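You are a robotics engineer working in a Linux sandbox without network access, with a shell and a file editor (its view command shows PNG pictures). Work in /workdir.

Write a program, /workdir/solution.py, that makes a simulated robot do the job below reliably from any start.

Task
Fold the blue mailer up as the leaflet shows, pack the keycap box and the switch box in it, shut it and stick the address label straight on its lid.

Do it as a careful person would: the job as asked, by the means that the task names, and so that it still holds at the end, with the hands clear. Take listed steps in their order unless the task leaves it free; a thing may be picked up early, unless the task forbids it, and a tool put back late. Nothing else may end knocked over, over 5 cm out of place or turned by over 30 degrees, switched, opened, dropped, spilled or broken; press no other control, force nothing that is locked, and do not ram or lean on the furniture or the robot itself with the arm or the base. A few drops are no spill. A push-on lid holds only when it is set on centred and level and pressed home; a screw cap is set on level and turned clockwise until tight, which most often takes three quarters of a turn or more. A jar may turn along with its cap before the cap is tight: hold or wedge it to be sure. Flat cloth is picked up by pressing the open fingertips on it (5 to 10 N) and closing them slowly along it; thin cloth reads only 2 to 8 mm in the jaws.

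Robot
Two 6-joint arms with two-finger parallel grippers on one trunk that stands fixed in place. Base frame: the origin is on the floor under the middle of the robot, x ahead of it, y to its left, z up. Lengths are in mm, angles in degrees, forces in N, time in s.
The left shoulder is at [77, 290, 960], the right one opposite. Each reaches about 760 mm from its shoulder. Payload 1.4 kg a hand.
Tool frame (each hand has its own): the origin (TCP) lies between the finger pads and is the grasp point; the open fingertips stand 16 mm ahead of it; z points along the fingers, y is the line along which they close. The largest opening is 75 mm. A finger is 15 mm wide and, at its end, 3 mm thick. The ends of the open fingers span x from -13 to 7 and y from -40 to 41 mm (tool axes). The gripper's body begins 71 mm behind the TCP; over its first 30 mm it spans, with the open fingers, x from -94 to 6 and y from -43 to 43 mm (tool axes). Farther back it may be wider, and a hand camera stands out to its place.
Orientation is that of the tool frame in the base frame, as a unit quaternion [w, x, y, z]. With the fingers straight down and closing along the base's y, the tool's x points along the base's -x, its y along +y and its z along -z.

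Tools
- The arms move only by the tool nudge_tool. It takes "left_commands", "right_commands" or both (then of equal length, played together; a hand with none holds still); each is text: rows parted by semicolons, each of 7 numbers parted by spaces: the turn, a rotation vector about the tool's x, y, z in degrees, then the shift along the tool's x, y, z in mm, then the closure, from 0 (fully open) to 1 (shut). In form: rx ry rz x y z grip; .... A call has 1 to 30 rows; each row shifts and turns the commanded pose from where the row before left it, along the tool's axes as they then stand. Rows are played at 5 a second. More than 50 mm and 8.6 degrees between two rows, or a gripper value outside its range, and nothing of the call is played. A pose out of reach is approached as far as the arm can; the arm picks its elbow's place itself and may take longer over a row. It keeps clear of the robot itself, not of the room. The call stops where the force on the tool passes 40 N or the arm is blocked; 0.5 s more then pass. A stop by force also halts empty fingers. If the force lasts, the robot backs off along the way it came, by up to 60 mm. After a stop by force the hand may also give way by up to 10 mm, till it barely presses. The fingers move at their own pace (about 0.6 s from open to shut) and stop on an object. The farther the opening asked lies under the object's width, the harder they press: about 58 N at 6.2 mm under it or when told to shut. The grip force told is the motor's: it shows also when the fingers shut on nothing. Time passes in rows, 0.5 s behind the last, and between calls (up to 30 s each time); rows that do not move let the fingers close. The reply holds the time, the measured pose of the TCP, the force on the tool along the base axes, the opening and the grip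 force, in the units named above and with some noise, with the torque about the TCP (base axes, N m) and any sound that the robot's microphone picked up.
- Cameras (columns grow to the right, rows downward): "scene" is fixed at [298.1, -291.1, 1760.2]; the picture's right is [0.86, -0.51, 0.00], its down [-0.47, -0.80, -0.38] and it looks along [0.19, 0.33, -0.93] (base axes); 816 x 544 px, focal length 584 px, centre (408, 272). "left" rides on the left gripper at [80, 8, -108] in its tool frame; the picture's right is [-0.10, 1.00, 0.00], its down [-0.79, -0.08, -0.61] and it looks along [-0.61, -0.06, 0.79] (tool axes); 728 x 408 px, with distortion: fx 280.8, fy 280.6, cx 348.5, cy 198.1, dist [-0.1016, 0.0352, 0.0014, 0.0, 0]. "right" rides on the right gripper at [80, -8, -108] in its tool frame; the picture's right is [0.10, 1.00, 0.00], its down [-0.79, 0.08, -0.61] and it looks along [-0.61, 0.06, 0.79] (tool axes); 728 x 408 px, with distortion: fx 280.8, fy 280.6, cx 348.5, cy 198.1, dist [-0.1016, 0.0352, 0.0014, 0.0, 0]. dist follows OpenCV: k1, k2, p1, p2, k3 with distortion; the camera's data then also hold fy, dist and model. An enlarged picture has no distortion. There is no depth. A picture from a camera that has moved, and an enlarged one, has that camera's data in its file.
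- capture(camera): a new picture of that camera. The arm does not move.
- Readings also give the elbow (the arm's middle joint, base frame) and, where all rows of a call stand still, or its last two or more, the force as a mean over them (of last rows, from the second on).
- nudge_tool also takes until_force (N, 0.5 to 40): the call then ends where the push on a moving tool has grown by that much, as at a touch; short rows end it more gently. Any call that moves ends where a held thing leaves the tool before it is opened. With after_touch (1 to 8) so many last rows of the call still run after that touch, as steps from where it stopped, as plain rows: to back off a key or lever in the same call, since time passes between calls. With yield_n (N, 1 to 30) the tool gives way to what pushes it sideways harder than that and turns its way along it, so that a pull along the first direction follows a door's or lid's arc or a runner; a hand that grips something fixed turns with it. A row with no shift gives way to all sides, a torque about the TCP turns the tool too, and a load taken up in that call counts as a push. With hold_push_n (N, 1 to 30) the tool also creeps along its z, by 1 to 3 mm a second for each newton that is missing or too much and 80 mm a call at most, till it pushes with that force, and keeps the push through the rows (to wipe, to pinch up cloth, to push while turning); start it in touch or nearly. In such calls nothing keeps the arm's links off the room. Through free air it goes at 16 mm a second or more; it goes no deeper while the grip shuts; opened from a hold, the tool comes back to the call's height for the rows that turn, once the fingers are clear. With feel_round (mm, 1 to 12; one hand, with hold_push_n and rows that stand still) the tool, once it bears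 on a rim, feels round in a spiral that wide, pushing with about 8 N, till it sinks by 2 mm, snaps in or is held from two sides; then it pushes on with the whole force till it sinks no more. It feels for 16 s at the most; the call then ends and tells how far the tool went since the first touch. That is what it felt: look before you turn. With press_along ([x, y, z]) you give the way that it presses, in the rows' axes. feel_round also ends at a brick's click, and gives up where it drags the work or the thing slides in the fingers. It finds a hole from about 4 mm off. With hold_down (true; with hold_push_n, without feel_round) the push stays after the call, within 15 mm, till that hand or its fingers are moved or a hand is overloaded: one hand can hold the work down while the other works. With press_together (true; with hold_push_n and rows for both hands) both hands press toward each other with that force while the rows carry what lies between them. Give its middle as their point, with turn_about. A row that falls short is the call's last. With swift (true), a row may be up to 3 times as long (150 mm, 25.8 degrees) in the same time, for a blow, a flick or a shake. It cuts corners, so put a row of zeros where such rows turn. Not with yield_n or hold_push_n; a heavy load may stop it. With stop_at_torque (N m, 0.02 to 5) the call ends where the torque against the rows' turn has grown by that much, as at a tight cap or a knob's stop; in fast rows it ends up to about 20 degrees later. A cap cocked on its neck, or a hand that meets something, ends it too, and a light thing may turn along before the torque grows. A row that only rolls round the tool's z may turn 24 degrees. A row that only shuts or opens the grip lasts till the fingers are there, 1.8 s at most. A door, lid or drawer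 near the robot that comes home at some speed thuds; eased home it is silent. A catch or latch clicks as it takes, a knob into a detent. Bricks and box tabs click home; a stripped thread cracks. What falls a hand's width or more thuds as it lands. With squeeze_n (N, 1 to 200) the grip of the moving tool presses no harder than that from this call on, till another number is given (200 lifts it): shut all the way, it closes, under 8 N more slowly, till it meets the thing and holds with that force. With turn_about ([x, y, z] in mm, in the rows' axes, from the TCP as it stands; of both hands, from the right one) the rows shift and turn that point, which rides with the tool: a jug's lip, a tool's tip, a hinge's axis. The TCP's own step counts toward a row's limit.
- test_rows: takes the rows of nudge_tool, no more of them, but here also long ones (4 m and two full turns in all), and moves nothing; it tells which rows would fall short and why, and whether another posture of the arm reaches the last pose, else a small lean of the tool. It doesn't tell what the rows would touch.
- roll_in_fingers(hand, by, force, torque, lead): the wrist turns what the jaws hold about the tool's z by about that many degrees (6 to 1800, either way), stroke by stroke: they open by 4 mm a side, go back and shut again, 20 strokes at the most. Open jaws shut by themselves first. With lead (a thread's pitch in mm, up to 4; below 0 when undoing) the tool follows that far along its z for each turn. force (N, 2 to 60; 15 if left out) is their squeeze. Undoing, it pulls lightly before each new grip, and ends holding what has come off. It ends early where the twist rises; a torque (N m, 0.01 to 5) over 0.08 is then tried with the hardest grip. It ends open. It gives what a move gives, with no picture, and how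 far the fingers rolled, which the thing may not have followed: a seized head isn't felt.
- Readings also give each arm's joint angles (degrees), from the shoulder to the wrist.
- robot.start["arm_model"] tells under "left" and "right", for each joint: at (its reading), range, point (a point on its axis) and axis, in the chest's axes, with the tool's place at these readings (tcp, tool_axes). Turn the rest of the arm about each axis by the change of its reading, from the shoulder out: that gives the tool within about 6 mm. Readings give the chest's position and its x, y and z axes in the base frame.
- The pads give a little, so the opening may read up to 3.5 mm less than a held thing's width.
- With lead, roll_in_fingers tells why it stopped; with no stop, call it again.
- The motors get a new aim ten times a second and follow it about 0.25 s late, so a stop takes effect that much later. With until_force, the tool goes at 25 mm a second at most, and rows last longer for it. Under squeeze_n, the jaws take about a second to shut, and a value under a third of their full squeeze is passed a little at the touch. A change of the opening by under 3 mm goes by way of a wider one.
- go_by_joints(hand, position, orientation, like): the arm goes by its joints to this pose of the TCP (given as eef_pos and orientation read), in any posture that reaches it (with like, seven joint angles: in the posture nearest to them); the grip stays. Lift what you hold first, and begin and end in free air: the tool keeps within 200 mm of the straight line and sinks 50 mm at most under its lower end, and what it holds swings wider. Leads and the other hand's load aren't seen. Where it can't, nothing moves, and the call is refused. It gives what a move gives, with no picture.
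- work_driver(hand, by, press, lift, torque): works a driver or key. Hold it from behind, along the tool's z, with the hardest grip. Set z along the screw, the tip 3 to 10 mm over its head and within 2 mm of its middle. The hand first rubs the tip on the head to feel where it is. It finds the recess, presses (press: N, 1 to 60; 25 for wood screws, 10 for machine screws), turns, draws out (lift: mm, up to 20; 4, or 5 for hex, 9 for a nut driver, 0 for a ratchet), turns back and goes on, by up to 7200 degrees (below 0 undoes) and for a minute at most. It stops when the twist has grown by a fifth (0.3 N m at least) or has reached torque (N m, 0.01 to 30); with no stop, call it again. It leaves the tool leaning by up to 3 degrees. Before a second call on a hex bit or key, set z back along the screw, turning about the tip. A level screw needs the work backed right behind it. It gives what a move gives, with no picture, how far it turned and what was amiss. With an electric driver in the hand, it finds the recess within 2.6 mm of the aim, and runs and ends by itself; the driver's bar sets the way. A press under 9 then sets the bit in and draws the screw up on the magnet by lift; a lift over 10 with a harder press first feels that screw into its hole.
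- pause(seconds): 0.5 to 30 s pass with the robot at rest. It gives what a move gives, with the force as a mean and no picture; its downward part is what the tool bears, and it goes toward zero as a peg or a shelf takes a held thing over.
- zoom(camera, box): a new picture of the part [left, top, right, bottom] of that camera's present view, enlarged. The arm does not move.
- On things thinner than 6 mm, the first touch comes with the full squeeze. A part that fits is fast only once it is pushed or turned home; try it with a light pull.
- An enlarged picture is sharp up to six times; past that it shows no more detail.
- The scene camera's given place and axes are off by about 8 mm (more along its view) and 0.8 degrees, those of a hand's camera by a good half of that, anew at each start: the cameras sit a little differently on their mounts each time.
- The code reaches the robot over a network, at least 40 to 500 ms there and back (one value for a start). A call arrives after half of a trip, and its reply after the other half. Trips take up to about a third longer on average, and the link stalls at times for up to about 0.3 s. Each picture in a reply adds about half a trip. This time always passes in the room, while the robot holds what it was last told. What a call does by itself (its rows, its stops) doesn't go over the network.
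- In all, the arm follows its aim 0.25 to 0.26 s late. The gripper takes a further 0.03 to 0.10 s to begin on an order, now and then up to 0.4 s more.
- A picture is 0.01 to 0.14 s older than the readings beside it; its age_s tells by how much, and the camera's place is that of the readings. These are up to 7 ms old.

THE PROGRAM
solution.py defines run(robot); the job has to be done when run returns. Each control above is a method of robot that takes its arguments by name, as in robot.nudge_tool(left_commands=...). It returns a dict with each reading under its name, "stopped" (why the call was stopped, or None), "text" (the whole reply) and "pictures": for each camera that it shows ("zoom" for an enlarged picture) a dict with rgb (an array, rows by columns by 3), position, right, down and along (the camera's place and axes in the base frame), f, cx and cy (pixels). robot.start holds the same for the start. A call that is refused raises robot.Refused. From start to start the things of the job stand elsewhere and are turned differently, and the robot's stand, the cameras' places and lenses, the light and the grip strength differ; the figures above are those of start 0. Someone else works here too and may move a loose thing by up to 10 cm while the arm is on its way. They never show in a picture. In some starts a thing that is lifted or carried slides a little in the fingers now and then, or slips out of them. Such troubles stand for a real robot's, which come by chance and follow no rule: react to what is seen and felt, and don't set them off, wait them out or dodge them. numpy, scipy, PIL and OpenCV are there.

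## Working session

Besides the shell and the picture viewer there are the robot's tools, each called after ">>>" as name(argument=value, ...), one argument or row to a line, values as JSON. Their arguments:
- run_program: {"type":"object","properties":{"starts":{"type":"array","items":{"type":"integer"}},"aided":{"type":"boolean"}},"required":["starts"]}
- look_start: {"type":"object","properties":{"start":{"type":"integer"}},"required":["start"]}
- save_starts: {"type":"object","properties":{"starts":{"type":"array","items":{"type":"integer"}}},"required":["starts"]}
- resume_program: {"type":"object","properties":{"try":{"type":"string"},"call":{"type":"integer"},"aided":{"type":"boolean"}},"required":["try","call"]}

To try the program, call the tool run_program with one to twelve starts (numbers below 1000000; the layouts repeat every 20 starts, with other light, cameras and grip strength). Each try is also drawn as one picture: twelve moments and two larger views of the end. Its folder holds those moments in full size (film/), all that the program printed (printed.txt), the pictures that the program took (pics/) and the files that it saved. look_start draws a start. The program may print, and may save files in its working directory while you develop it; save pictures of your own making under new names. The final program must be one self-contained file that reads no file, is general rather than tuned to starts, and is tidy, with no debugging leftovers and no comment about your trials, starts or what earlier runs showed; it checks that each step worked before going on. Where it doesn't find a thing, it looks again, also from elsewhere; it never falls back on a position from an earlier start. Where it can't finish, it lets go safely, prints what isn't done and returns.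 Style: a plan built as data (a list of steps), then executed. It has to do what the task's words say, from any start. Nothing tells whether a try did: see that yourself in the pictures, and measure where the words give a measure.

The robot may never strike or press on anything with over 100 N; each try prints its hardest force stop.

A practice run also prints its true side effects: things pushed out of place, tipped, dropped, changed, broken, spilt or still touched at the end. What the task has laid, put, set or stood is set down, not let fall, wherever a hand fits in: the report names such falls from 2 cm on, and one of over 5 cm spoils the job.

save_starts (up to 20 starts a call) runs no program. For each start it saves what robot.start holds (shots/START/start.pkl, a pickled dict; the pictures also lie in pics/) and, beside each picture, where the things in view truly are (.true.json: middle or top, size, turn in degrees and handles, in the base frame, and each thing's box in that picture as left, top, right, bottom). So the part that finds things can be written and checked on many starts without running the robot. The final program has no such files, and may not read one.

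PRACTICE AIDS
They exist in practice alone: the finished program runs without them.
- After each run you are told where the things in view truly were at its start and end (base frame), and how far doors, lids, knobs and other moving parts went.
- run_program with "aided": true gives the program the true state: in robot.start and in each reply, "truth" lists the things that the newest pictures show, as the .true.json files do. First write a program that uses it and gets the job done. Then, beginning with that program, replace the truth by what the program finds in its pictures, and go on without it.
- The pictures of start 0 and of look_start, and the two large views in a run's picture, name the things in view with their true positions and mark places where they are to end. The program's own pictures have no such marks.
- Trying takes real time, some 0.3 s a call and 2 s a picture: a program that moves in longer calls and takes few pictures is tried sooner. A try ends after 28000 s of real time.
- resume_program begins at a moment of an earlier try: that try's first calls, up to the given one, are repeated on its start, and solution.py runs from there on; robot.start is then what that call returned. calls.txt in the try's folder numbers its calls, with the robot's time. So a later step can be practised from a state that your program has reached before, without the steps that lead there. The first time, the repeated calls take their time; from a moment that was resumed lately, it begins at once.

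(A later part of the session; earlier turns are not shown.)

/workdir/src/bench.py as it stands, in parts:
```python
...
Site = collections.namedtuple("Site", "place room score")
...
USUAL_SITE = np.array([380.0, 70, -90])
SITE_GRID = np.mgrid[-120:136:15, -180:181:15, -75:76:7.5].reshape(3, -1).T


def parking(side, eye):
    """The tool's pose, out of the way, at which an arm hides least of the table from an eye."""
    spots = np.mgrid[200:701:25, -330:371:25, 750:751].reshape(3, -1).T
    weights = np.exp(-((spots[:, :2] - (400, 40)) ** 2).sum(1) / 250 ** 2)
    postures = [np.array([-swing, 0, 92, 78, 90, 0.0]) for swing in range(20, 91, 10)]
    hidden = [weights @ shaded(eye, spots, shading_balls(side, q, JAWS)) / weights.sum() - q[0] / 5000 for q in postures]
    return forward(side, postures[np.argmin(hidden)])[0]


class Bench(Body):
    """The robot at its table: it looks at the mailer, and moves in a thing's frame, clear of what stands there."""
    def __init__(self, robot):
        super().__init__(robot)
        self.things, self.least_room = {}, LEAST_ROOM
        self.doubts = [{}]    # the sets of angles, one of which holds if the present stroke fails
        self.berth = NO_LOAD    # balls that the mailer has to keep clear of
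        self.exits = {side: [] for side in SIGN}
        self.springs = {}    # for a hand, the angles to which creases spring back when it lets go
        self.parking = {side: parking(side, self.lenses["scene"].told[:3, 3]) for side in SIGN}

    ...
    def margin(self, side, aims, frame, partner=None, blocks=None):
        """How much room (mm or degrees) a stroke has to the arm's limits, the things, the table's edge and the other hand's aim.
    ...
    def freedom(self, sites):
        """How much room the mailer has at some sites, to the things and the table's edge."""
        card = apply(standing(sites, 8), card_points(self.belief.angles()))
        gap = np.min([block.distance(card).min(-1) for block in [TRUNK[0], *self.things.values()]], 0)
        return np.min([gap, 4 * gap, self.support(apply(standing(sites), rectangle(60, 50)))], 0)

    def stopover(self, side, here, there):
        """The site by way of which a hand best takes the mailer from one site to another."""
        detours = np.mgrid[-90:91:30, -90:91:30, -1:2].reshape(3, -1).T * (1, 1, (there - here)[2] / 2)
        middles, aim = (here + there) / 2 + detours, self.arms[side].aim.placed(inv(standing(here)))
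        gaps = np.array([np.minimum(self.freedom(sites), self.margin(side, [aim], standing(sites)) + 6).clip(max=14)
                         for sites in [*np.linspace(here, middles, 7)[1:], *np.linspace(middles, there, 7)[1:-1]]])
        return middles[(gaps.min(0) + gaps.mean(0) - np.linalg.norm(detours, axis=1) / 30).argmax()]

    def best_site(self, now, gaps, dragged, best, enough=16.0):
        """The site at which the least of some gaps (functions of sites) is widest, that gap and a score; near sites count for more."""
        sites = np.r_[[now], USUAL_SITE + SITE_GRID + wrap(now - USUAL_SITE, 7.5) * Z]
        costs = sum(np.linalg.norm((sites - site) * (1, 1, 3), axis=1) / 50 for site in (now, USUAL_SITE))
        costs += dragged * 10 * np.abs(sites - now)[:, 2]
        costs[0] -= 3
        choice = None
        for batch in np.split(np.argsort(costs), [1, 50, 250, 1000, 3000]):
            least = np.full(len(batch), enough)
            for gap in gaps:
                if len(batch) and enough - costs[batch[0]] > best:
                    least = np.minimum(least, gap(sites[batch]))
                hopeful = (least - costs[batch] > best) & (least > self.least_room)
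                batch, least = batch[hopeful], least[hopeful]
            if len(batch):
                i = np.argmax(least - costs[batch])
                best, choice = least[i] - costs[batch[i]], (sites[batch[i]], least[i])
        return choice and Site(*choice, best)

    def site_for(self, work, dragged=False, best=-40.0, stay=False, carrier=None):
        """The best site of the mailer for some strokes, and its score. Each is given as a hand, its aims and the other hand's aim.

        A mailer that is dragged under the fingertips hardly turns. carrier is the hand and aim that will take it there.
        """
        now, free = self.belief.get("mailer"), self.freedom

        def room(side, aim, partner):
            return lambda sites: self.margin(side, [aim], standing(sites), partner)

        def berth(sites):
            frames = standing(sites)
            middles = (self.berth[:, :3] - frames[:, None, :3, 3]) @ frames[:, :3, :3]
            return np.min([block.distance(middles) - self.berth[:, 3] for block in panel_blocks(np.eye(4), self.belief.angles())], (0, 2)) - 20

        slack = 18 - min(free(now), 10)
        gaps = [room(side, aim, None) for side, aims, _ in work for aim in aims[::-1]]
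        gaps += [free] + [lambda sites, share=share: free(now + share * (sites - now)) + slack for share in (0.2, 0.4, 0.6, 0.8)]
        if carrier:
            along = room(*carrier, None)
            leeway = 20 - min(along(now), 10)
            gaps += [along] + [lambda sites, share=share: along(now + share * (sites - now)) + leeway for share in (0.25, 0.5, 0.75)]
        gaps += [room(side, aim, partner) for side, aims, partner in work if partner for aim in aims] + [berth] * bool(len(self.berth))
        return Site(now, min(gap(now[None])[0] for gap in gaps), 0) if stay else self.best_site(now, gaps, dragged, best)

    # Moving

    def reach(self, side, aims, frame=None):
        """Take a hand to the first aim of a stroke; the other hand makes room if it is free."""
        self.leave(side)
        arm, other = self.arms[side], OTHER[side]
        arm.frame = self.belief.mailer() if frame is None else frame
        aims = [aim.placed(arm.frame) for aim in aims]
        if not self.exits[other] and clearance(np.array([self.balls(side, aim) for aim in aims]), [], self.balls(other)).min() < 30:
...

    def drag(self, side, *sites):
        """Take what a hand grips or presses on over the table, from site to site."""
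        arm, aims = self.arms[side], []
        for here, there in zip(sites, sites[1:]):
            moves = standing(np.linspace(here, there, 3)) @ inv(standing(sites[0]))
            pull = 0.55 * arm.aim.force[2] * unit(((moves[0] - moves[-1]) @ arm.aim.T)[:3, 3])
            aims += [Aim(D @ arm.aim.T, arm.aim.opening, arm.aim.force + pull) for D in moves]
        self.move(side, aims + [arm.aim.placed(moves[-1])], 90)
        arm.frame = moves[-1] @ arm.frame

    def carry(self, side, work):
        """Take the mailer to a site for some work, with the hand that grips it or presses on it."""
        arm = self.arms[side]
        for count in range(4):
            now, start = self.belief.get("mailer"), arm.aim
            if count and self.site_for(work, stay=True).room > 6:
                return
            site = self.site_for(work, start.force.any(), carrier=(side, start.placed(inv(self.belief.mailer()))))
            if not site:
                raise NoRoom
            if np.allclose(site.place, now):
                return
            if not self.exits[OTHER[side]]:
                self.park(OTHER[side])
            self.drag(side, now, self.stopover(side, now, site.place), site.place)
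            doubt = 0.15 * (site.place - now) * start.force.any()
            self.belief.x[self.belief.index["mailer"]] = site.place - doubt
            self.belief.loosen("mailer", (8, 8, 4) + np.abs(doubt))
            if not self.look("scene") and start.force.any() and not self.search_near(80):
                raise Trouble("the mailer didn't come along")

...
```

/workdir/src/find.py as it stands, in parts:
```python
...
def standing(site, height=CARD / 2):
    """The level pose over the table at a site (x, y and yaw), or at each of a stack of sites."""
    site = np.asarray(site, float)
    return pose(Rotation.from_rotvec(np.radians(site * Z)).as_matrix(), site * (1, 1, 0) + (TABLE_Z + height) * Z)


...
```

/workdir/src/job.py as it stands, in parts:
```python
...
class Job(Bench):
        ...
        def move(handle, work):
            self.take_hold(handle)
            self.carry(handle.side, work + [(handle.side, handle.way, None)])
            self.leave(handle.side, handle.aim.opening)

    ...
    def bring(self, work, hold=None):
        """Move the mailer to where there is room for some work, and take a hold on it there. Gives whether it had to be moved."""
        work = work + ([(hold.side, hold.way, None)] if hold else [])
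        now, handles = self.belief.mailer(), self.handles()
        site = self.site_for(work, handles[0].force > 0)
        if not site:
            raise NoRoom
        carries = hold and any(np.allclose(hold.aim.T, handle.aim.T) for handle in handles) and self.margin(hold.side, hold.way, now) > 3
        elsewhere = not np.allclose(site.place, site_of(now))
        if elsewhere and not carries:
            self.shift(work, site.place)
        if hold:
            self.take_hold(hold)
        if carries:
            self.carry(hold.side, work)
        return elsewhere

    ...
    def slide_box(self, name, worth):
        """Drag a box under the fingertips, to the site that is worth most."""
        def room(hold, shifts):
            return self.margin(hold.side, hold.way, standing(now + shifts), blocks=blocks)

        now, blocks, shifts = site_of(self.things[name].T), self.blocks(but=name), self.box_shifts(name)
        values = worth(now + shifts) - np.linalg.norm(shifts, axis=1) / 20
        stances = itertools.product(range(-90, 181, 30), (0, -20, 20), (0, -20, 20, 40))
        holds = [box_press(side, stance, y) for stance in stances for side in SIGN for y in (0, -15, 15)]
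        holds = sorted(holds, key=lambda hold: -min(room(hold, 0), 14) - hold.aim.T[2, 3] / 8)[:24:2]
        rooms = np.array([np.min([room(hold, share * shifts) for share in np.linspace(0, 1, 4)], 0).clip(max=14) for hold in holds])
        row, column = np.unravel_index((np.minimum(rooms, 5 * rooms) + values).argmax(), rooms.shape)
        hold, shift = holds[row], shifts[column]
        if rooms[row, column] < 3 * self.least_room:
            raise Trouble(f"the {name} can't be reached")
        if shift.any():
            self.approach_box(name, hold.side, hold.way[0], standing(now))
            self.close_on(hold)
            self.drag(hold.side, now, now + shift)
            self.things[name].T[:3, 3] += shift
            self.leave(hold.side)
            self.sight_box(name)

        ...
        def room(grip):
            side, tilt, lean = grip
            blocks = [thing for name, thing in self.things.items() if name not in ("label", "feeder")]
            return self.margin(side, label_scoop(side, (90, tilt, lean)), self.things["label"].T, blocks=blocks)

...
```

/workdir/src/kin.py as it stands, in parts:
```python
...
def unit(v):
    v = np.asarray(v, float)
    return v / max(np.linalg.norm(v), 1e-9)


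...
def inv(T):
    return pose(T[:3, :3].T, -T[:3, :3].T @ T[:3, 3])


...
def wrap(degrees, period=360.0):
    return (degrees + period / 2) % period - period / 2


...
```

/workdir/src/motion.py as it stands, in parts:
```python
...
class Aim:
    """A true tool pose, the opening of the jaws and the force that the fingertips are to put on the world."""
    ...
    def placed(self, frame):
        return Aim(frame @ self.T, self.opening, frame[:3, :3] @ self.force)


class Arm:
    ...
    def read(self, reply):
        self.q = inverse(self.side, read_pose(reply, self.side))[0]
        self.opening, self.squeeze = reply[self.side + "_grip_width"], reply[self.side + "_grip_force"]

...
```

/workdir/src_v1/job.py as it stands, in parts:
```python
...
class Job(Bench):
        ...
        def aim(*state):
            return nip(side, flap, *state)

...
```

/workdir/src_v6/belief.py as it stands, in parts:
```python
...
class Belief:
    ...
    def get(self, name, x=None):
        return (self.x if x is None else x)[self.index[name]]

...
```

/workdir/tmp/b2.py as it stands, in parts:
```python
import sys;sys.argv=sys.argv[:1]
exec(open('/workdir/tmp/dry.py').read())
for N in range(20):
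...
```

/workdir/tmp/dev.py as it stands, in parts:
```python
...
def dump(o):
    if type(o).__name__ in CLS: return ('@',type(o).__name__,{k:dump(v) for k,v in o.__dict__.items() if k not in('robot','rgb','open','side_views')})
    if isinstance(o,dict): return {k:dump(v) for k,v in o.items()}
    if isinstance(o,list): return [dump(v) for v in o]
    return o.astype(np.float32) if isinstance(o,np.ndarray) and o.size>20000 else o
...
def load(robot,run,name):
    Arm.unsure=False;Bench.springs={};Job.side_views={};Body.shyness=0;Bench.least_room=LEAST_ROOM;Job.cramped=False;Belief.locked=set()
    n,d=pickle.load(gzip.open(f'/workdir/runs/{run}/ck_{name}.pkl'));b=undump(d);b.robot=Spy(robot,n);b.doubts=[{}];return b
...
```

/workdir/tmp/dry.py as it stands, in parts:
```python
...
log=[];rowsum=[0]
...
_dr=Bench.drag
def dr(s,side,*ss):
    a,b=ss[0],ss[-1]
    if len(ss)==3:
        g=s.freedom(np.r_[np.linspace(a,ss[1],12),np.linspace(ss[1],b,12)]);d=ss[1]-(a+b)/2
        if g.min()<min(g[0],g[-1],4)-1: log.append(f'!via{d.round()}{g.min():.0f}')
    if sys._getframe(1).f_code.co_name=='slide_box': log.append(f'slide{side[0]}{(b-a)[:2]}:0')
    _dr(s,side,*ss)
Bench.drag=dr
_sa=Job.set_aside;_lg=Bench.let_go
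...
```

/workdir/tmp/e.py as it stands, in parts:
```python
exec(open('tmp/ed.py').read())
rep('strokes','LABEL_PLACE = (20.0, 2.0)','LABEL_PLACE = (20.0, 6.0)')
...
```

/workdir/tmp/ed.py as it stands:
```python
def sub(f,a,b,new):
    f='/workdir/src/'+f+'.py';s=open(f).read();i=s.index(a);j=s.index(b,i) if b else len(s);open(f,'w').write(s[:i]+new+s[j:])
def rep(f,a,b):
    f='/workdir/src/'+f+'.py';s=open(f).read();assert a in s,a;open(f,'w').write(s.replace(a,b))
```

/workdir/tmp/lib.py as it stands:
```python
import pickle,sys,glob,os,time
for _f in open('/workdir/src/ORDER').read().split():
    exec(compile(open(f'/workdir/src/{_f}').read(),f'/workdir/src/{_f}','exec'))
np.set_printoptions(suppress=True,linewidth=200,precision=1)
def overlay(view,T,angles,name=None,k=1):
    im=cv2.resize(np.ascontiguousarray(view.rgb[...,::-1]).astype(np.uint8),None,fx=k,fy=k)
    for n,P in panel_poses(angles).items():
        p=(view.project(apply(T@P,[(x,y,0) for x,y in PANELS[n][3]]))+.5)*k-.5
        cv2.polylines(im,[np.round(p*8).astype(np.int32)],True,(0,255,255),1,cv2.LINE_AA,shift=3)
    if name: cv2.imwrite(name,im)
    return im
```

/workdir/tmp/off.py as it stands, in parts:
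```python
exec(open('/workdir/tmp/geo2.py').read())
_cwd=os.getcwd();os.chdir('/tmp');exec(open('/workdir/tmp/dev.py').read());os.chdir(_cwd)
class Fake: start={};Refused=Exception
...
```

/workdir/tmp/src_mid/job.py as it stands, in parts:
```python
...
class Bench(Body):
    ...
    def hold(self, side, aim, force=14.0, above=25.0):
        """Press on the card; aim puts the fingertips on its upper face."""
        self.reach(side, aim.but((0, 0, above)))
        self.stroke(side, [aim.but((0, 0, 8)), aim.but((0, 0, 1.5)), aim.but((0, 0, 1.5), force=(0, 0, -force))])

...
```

```bash
cd /workdir && python3 - <<'E'
exec(open('tmp/ed.py').read())
sub('bench','SITE_GRID =','def parking','''SITE_STEP = np.array([15, 15, 7.5])
SITE_GRID = np.moveaxis(np.mgrid[-10:10, -12:13, -10:11], 0, -1) * SITE_STEP


def sites_round(now):
    """A grid of sites all over the table, one of whose yaws is that of a given site."""
    return USUAL_SITE + SITE_GRID + wrap(now - USUAL_SITE, SITE_STEP[2]) * Z


def cell_of(grid, sites):
    return tuple(np.round((sites - grid[0, 0, 0]) / SITE_STEP).clip(0, np.subtract(grid.shape[:3], 1)).astype(int).T)


def narrowest(gaps, start, turning):
    """For each cell of a grid, the narrowest gap on the widest way to it."""
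    least = np.full(gaps.shape, -1000.0)
    least[start] = 1000
    for _ in range(60):
        least = np.maximum(least, np.minimum(ndimage.maximum_filter(least, (3, 3, 1 + 2 * turning)), gaps))
    return least


def clearest_way(grid, gaps, here, there, turning):
    """Sites that lead from one to another, as straight as wide gaps allow."""
    line = np.linspace(here, there, 20) / SITE_STEP
    aside = cdist(grid.reshape(-1, 3) / SITE_STEP, line).min(1).reshape(gaps.shape)
    tolls, costs = 1 + aside / 4 + (14 - gaps).clip(min=0) ** 2 / 20, np.full(gaps.shape, np.inf)
    costs[cell_of(grid, there)] = 0
    for _ in range(60):
        costs = np.minimum(costs, ndimage.minimum_filter(costs, (3, 3, 1 + 2 * turning)) + tolls)
    way = [grid[cell_of(grid, here)]]
    while 0 < costs[cell_of(grid, way[-1])] < np.inf:
        near = (np.abs(grid - way[-1]) < SITE_STEP * (1.5, 1.5, 0.5 + turning)).all(-1)
        way.append(grid[near][costs[near].argmin()])
    way = np.array([here, *way[1:-1], there])
    return [here, *(way[:-2] + 2 * way[1:-1] + way[2:]) / 4, there]


''')
sub('bench','    def stopover','    def best_site','''    def chart(self):
        """The mailer's room at each site of the grid."""
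        state = [*self.belief.x, *self.things.values()]
        if state != self.charted[0]:
            grid = sites_round(self.belief.get("mailer"))
            self.charted = state, np.array([self.freedom(sites.reshape(-1, 3)) for sites in grid]).reshape(grid.shape[:3])
        return self.charted[1]

''')
rep('bench','''        self.springs = {} ''','''        self.charted = None, None
        self.springs = {} ''')
rep('bench','np.r_[[now], USUAL_SITE + SITE_GRID + wrap(now - USUAL_SITE, 7.5) * Z]','np.r_[[now], sites_round(now).reshape(-1, 3)]')
sub('bench','    def site_for','''        def room(side, aim, partner)''','''    def site_for(self, work, dragged=False, best=-40.0, stay=False, chart=None):
        """The best site of the mailer for some strokes, and its score. Each is given as a hand, its aims and the other hand's aim.

        A mailer that is dragged under the fingertips hardly turns. chart is the room on the way, if it is less than the mailer's own.
        """
''')
sub('bench','''        slack = 18 - min(free''','''    # Moving''','''        now = self.belief.get("mailer")
        gaps = [room(side, aim, None) for side, aims, _ in work for aim in aims[::-1]] + [self.freedom]
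        gaps += [room(side, aim, partner) for side, aims, partner in work if partner for aim in aims] + [berth] * bool(len(self.berth))
        if stay:
            return Site(now, min(gap(now[None])[0] for gap in gaps), 0)
        grid = sites_round(now)
        passage = narrowest(self.chart() if chart is None else chart, cell_of(grid, now), not dragged) + 10 - min(self.freedom(now), 0)
        return self.best_site(now, [lambda sites: passage[cell_of(grid, sites)]] + gaps, dragged, best)

''')
sub('bench','''            site = self.site_for(work, start.force.any(), carrier''','''            if not site:''','''            grid, held = sites_round(now), [start.placed(inv(standing(now)))]
            reach = np.array([self.margin(side, held, standing(sites.reshape(-1, 3))) for sites in grid]).reshape(grid.shape[:3])
            chart = np.minimum(self.chart(), reach + 2 - min(self.margin(side, held, standing(now)), 0))
            site = self.site_for(work + [(side, held, None)], start.force.any(), chart=chart)
''')
rep('bench','self.drag(side, now, self.stopover(side, now, site.place), site.place)','self.drag(side, clearest_way(grid, chart, now, site.place, not start.force.any()))')
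sub('bench','    def drag(self','    def carry(self','''    def drag(self, side, sites):
        """Take what a hand grips or presses on over the table, from site to site."""
        arm, moves = self.arms[side], standing(sites) @ inv(standing(sites[0]))
        start, poses = arm.aim, moves @ arm.aim.T
        pulls = [-0.55 * start.force[2] * unit(step) for step in np.gradient(poses[:, :3, 3], axis=0)]
        self.move(side, [Aim(T, start.opening, start.force + pull) for T, pull in zip(poses, pulls)] + [start.placed(moves[-1])], 120)
        arm.frame = moves[-1] @ arm.frame

''')
rep('job','self.drag(hold.side, now, now + shift)','self.drag(hold.side, [now, now + shift])')
s=open('tmp/dry.py').read()
i=s.index('def dr(');j=s.index('Bench.drag=dr')
s=s[:i]+'''def dr(s,side,ss):
    if sys._getframe(1).f_code.co_name=='slide_box': log.append(f'slide{side[0]}{(ss[-1]-ss[0])[:2]}:0')
    else:
        g=s.freedom(np.concatenate([np.linspace(a,b,4) for a,b in zip(ss,ss[1:])]))
        if g.min()<min(g[0],g[-1],2)-1: log.append(f'!via{len(ss)}:{g.min():.0f}')
    _dr(s,side,ss)
'''+s[j:]
open('tmp/dry.py','w').write(s)
s=open('tmp/dev.py').read();open('tmp/dev.py','w').write(s.replace("'side_views'","'side_views','charted'").replace("Bench.springs={};","Bench.springs={};Bench.charted=None,None;"))
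E
V=1 TO=13 W=430 ./dry 2 15
```

```text
2 cpu 52 robot s 463 
  start: 
  calibrate left arm: 
  calibrate right arm: 
  find boxes and label: 
  bend front wall's edge up: NOROOM:0 <00l> [234,99,-79]:16 <01l> [335,115,-57]:16 [320,130,-57]:4:card-keyc,1.1clut
  raise front wall: <11r> [350,130,-57]:7 NOROOM:0 !l201[23, 142, -9, 459] aside[40 20]->[391. 351.]:0 !r213[38, 28, -1, 357] slider[  0. 100.]:0 !r61[33, 35, -1, 299] !r467[27, 35, -1, 298] <00l> [335,145,-72]:13 [320,130,-64]:-4:0.0trunk,3.1clut
  stand tuck flap up: 
  lift lid: [290,145,-79]:16 [290,130,-72]:13 <10l>
  raise back wall: <00l> !via14:-4
  fold left ears in: [470,115,-94]:11
  fold right ears in: [455,175,-102]:10
  fold left side: NOROOM:0 [485,145,-102]:16 !l201[28, 182, -9, 83] aside[-120   20]->[271. 371.]:0 !r213[42, 24, -3, 356] slider[20. 20.]:0 !r61[45, 51, -3, 350] !r467[38, 60, -3, 350] <0> [380,130,-87]:3:1.3trunk,0.0clut,0.1clut,card-feed
  fold right side: <1> [335,250,-72]:7
15 cpu 38 robot s 422 
  start: 
  calibrate left arm: 
  calibrate right arm: 
  find boxes and label: 
  bend front wall's edge up: <01l> [305,25,-68]:1:0.1trunk,card-feed,card-clut,card-keyc
  raise front wall: NOROOM:0 <00l> [304,24,-68]:2:0.0jfar,card-feed,card-clut,0.1jfar !l201[18, 207, -10, 434] aside[80  0]->[507. 249.]:0 !r213[38, 31, -3, 353] slider[ 80. -20.]:0 !r61[37, 66, -1, 361] !r467[30, 126, -3, 385] !l201[39, 48, -9, 172] aside[  0 -60]->[ 220. -220.]:0 [335,55,-68]:1:card-feed,card-keyc
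  stand tuck flap up: 
  lift lid: [275,100,-83]:14 [290,85,-75]:8 !via4:1 <10l>
  raise back wall: <10l>
  fold left ears in: [380,40,-98]:16
  fold right ears in: [395,130,-83]:6:card-clut,0.9feed,0.0feed,0.3feed
  fold left side: <0> [365,-20,-120]:14
  fold right side: <1> [365,220,-68]:16
```

```bash
cd /workdir && ls && wc -l src/*.py && cat tmp/full.py && cat tmp/dev.py && cat mk && cat dry
```

```text
__pycache__
dry
last
mk
pics
runs
shots
show
solution.py
src
src_v1
src_v2
src_v3
src_v4
src_v5
src_v6
start0
sum
tmp
   141 src/belief.py
   383 src/bench.py
   140 src/find.py
   805 src/job.py
   121 src/kin.py
    87 src/model.py
   221 src/motion.py
   187 src/room.py
   264 src/strokes.py
   209 src/vision.py
  2558 total
def run(robot):
    b=Job(Spy(robot))
    if steps(b,0,99,5): lab(b)

# ---- development helpers
import pickle,time,os,sys,traceback
np.set_printoptions(suppress=True,linewidth=200,precision=1)
cv2.setNumThreads(1)
_out=open('log.txt','w');L,R='left','right'
def say(*a): print(*a,file=_out,flush=True)
SHORT={'front wall':'front','back wall':'back','lid':'lid','tuck flap':'tuck'}
for _s in SIGN:
    for _a,_b in [('front ear','front ear'),('back ear','back ear'),('lid wing','wing'),('outer wall','outer'),('wall top','top'),('inner wall','inner')]: SHORT[f'{_s} {_a}']=f'{_s} {_b}'
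def abbr(n): return ''.join(w[0] for w in n.split()).upper() if ' ' in n else n
class Spy:
    def __init__(self,robot,n=0):
        self.r=robot;self.n=n;self.start=self.reply=robot.start;self.Refused=robot.Refused;self.t=0;self.fresh={}
    def __getattr__(self,k):
        f=getattr(self.r,k)
        def g(**kw):
            self.n+=1
            r=self.reply=f(**kw);self.t=r.get('t',self.t)
            if r.get('pictures'): self.fresh={t['name']:t for t in r.get('truth',[])}
            odd=[l for l in r['text'].splitlines() if k in('nudge_tool','go_by_joints','pause') and not l.startswith(('t:','left_','right_','chest','left joints allow','right joints allow','stops so far'))]
            if odd: say('   !',self.n,odd)
            return r
        return g
    def angles(self):
        A={SHORT[n[12:]]:t['now'] for n,t in self.fresh.items() if n[12:] in SHORT};m=self.fresh.get('blue mailer')
        for n,t in self.fresh.items():
            if n.endswith(' ear') and m and n.split()[3] not in A:
                s,w=n.split()[2:4];v=rot((0,0,-m['yaw']))@t['axis']*SIGN[s]*(1 if w=='back' else -1);A[w]=np.degrees(np.arctan2(v[2],v[1]*(1 if w=='back' else -1)))
        return A
def ints(v): return ','.join(f'{x:.0f}' for x in v)
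def cmp(b,label=''):
    m=b.robot.fresh.get('blue mailer');A=b.robot.angles();B=b.belief;last=b.__dict__.setdefault('shown',{})
    e=f"err {ints(B.get('mailer')-(*m['centre'][:2],m['yaw']))}"+(f" TILT {m['tilt']}" if m['tilt']>1 else '') if m else ''
    show=[k for k,v in B.angles().items() if abs(v-last.get(k,0))>2.5 or abs(A.get(k,v)-v)>3.5]
    say(' ',b.robot.n,label,ints(B.get('mailer')),e,' '.join(f'{abbr(k)}={b.angle(k):.0f}'+(f'/{A[k]:.0f}' if k in A else '') for k in show));last.update({k:b.angle(k) for k in show})
def hpeek(b,side,label='',w=80):
    b.picture(side,apply(b.tool(side),[(x,y,z) for x,z in((25,30),(-15,-15)) for y in(-w,w)]));cmp(b,f'hpeek {label} w={b.arms[side].opening}')
def peek(b,label=''): b.picture('scene',b.card(),40);cmp(b,f'peek {label}')
def where(b,side,label=''):
    a=b.arms[side];M=inv(a.frame)
    say('    ',side,label,'aim',ints(apply(M@a.aim.T,TIP)),'is',ints(apply(M@b.tool(side),TIP)),'lag',inverse(side,a.told)[0]-a.q,'w',a.opening,'F',ints(b.robot.reply.get(side+'_wrist_force',[])))
CLS={k:globals()[k] for k in('Block','Clutter','Job','Arm','Aim','Belief','View','Fit')}
def dump(o):
    if type(o).__name__ in CLS: return ('@',type(o).__name__,{k:dump(v) for k,v in o.__dict__.items() if k not in('robot','rgb','open','side_views','charted')})
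    if isinstance(o,dict): return {k:dump(v) for k,v in o.items()}
    if isinstance(o,list): return [dump(v) for v in o]
    return o.astype(np.float32) if isinstance(o,np.ndarray) and o.size>20000 else o
def undump(o):
    if isinstance(o,tuple) and len(o)==3 and isinstance(o[0],str) and o[0]=='@':
        c=CLS[o[1]];x=c.__new__(c);x.__dict__.update({k:undump(v) for k,v in o[2].items()});return x
    if isinstance(o,dict): return {k:undump(v) for k,v in o.items()}
    if isinstance(o,list): return [undump(v) for v in o]
    return o
import gzip
def save(b,name):
    with gzip.open(f'ck_{name}.pkl','wb',1) as f: pickle.dump((b.robot.n,dump(b)),f)
    r=b.robot.reply
    open(f'ck_{name}.key','w').write(repr([float(b.robot.t),*[float(v) for a in b.arms.values() for v in a.q]]))
def auto(robot):
    import glob
    r=robot.start
    if 'left_eef_pos' not in r: r=robot.pause(seconds=0.5);extra=1
    else: extra=0
    q=np.concatenate([inverse(s,read_pose(r,s))[0] for s in SIGN])
    d,k=min((round(np.abs(np.array(eval(open(k).read()))[1:]-q).max(),1),k) for k in glob.glob('/workdir/runs/*/ck_*.key') if not FROM or int(k.split('ck_')[1][:-4]) in FROM)
    run,name=k.split('/')[-2],int(k.split('ck_')[1][:-4]);b=load(robot,run,name);b.robot.n+=extra;b.robot.t=r['t']
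    if d>0.3: say('BAD MATCH',d,k)
    return b,name
FROM=()
def load(robot,run,name):
    Arm.unsure=False;Bench.springs={};Bench.charted=None,None;Job.side_views={};Body.shyness=0;Bench.least_room=LEAST_ROOM;Job.cramped=False;Belief.locked=set()
    n,d=pickle.load(gzip.open(f'/workdir/runs/{run}/ck_{name}.pkl'));b=undump(d);b.robot=Spy(robot,n);b.doubts=[{}];return b
_pics=open('looks.pkl','wb')
def _wrap():
    look,picture,pinch,best=Bench.look,Body.picture,Bench.pinch,Bench.best_site
    def look2(b,name,*a,**k):
        r=look(b,name,*a,**k);f=b.belief.fit;cmp(b,f"{name[0]}{'' if r else ' UNSEEN'} {f.found}-{f.clashes}");return r
    def picture2(b,*a,**k):
        v=picture(b,*a,**k);pickle.dump(dict(n=b.robot.n,view=dump(v),gain=b.gains[v.name],open=cv2.imencode('.png',v.open)[1],belief=dump(b.belief),truth=b.robot.fresh,tools={s:b.tool(s) for s in SIGN}),_pics);_pics.flush();return v
    def pinch2(b,side,*a):
        w=pinch(b,side,*a)
        if PINCH: where(b,side,f'pinch {b.robot.n}')
        return w
    def best2(b,*a,**k):
        r=best(b,*a,**k)
        if r and sys._getframe(2).f_code.co_name=='carry' or r and r[1]<-3 and sys._getframe(2).f_code.co_name=='bring': say('   site',ints(r[0]),round(r[1]))
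        return r
    Bench.look,Body.picture,Bench.pinch,Bench.best_site=look2,picture2,pinch2,best2
    ch=Job.choose
    def ch2(b,*a,**k): r=ch(b,*a,**k);say('   chose',str(r).replace(' ','').replace('np.float64',''));return r
    Job.choose=ch2
_wrap();PINCH=1
def steps(b,first=0,last=99,tries=1):
    for i,(name,f,args) in list(enumerate(PLAN))[first:last+1]:
        say(f'## {i} {name} call {b.robot.n} t {b.robot.t} cpu {time.process_time():.0f}')
        if i>2: save(b,i)
        if b.robot.t>TMAX: say('TIME');return
        for k in range(tries):
            try:
                b.berth=NO_LOAD
                if k: b.recover()
                b.berth=NO_LOAD;f(b,*args);b.doubts=[{}];b.berth=NO_LOAD;b.least_room=LEAST_ROOM;b.shyness=0;break
            except Exception as e: b.cramped=isinstance(e,NoRoom);say('TROUBLE',i,repr(e),[f'{x.name}:{x.line[:40]}' for x in traceback.extract_tb(e.__traceback__)[1:4]])
        else: peek(b,'failed');return
    say(f'## {i+1} DONE call {b.robot.n} t {b.robot.t} cpu {time.process_time():.0f}');save(b,i+1);return 'ok'
def trace(b,side,l,*names):
    b.picture(side);m=b.robot.fresh.get('blue mailer',dict(centre=[0]*3,yaw=0,tilt=0));a=b.arms[side];M=inv(a.frame);w=a.opening;A=b.robot.angles()
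    say('  ',b.robot.n,l,'aim',ints(apply(M@a.aim.T,TIP)),'is',ints(apply(M@b.tool(side),TIP)),'w',w,*[f'{abbr(n)}={A.get(n,-99):.0f}' for n in names],ints(m['centre']),m['yaw'],m['tilt'])
def stepwise(test,*names):
    st=Bench.stroke
    def st2(b,side,aims,speed=80.):
        if test(side,aims,speed):
            for i,a in enumerate(aims): st(b,side,[a],speed);trace(b,side,i,*names)
        else: st(b,side,aims,speed)
    Bench.stroke=st2
def _wrap2():
    reset=Body.reset
    def r2(b,side,T):
        a=b.arms[side]
        if b.robot.n>3: say('   RESET',b.robot.n,side,inverse(side,a.told)[0]-a.q)
        reset(b,side,T)
    Body.reset=r2
_wrap2()
def relock(b):
    b.belief.locked=set()
    for s in SIGN:
        for c,a in zip([f'{s} {p}' for p in('outer','top','inner','front ear','back ear')]+['back'],(89.6,83,96,89.5,89.5,90.5)): b.belief.lock(c,a)
def stepwise2(test,*names,cam=lambda side:OTHER[side]):
    st=Bench.stroke
    def st2(b,side,aims,speed=80.):
        if test(side,aims,speed):
            for i,a in enumerate(aims):
                st(b,side,[a],speed);c=cam(side)
                b.picture(c,b.card(),40) if c=='scene' else b.picture(c)
                m=b.robot.fresh.get('blue mailer',dict(centre=[0]*3,yaw=0,tilt=0));arm=b.arms[side];M=inv(arm.frame);A=b.robot.angles()
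                say('  ',b.robot.n,i,'aim',ints(apply(M@arm.aim.T,TIP)),'is',ints(apply(M@b.tool(side),TIP)),'w',arm.opening,*[f'{abbr(n)}={A.get(n,-99):.0f}' for n in names],ints(m['centre']),m['yaw'],m['tilt'])
        else: st(b,side,aims,speed)
    Bench.stroke=st2
TMAX=1700
def lab(b,l=''):
    F=b.robot.fresh;t=F.get('address label');m=F.get('blue mailer')
    if t: say('     label',l,{k:v for k,v in t.items() if k in('centre','yaw','tilt')},*(['rel',ints(rot((0,0,-m['yaw']))@np.subtract(t['centre'],m['centre'])),t['yaw']-m['yaw']] if m else []),{abbr(k):round(v) for k,v in b.robot.angles().items() if k in('lid','front','tuck')})
#!/bin/bash
cd /workdir; (for f in $(cat src/ORDER); do cat src/$f; done; cat tmp/dev.py "$@") > solution.py; python3 -m py_compile solution.py; date
#!/bin/bash
cd /workdir; for s in "$@"; do echo $s; done | OMP_NUM_THREADS=1 OPENBLAS_NUM_THREADS=1 xargs -P 2 -I{} sh -c 'python3 tmp/dry.py {} > tmp/dry_{}.txt 2>&1'; for s in "$@"; do cat tmp/dry_$s.txt; done | cut -c1-${W:-220}
```

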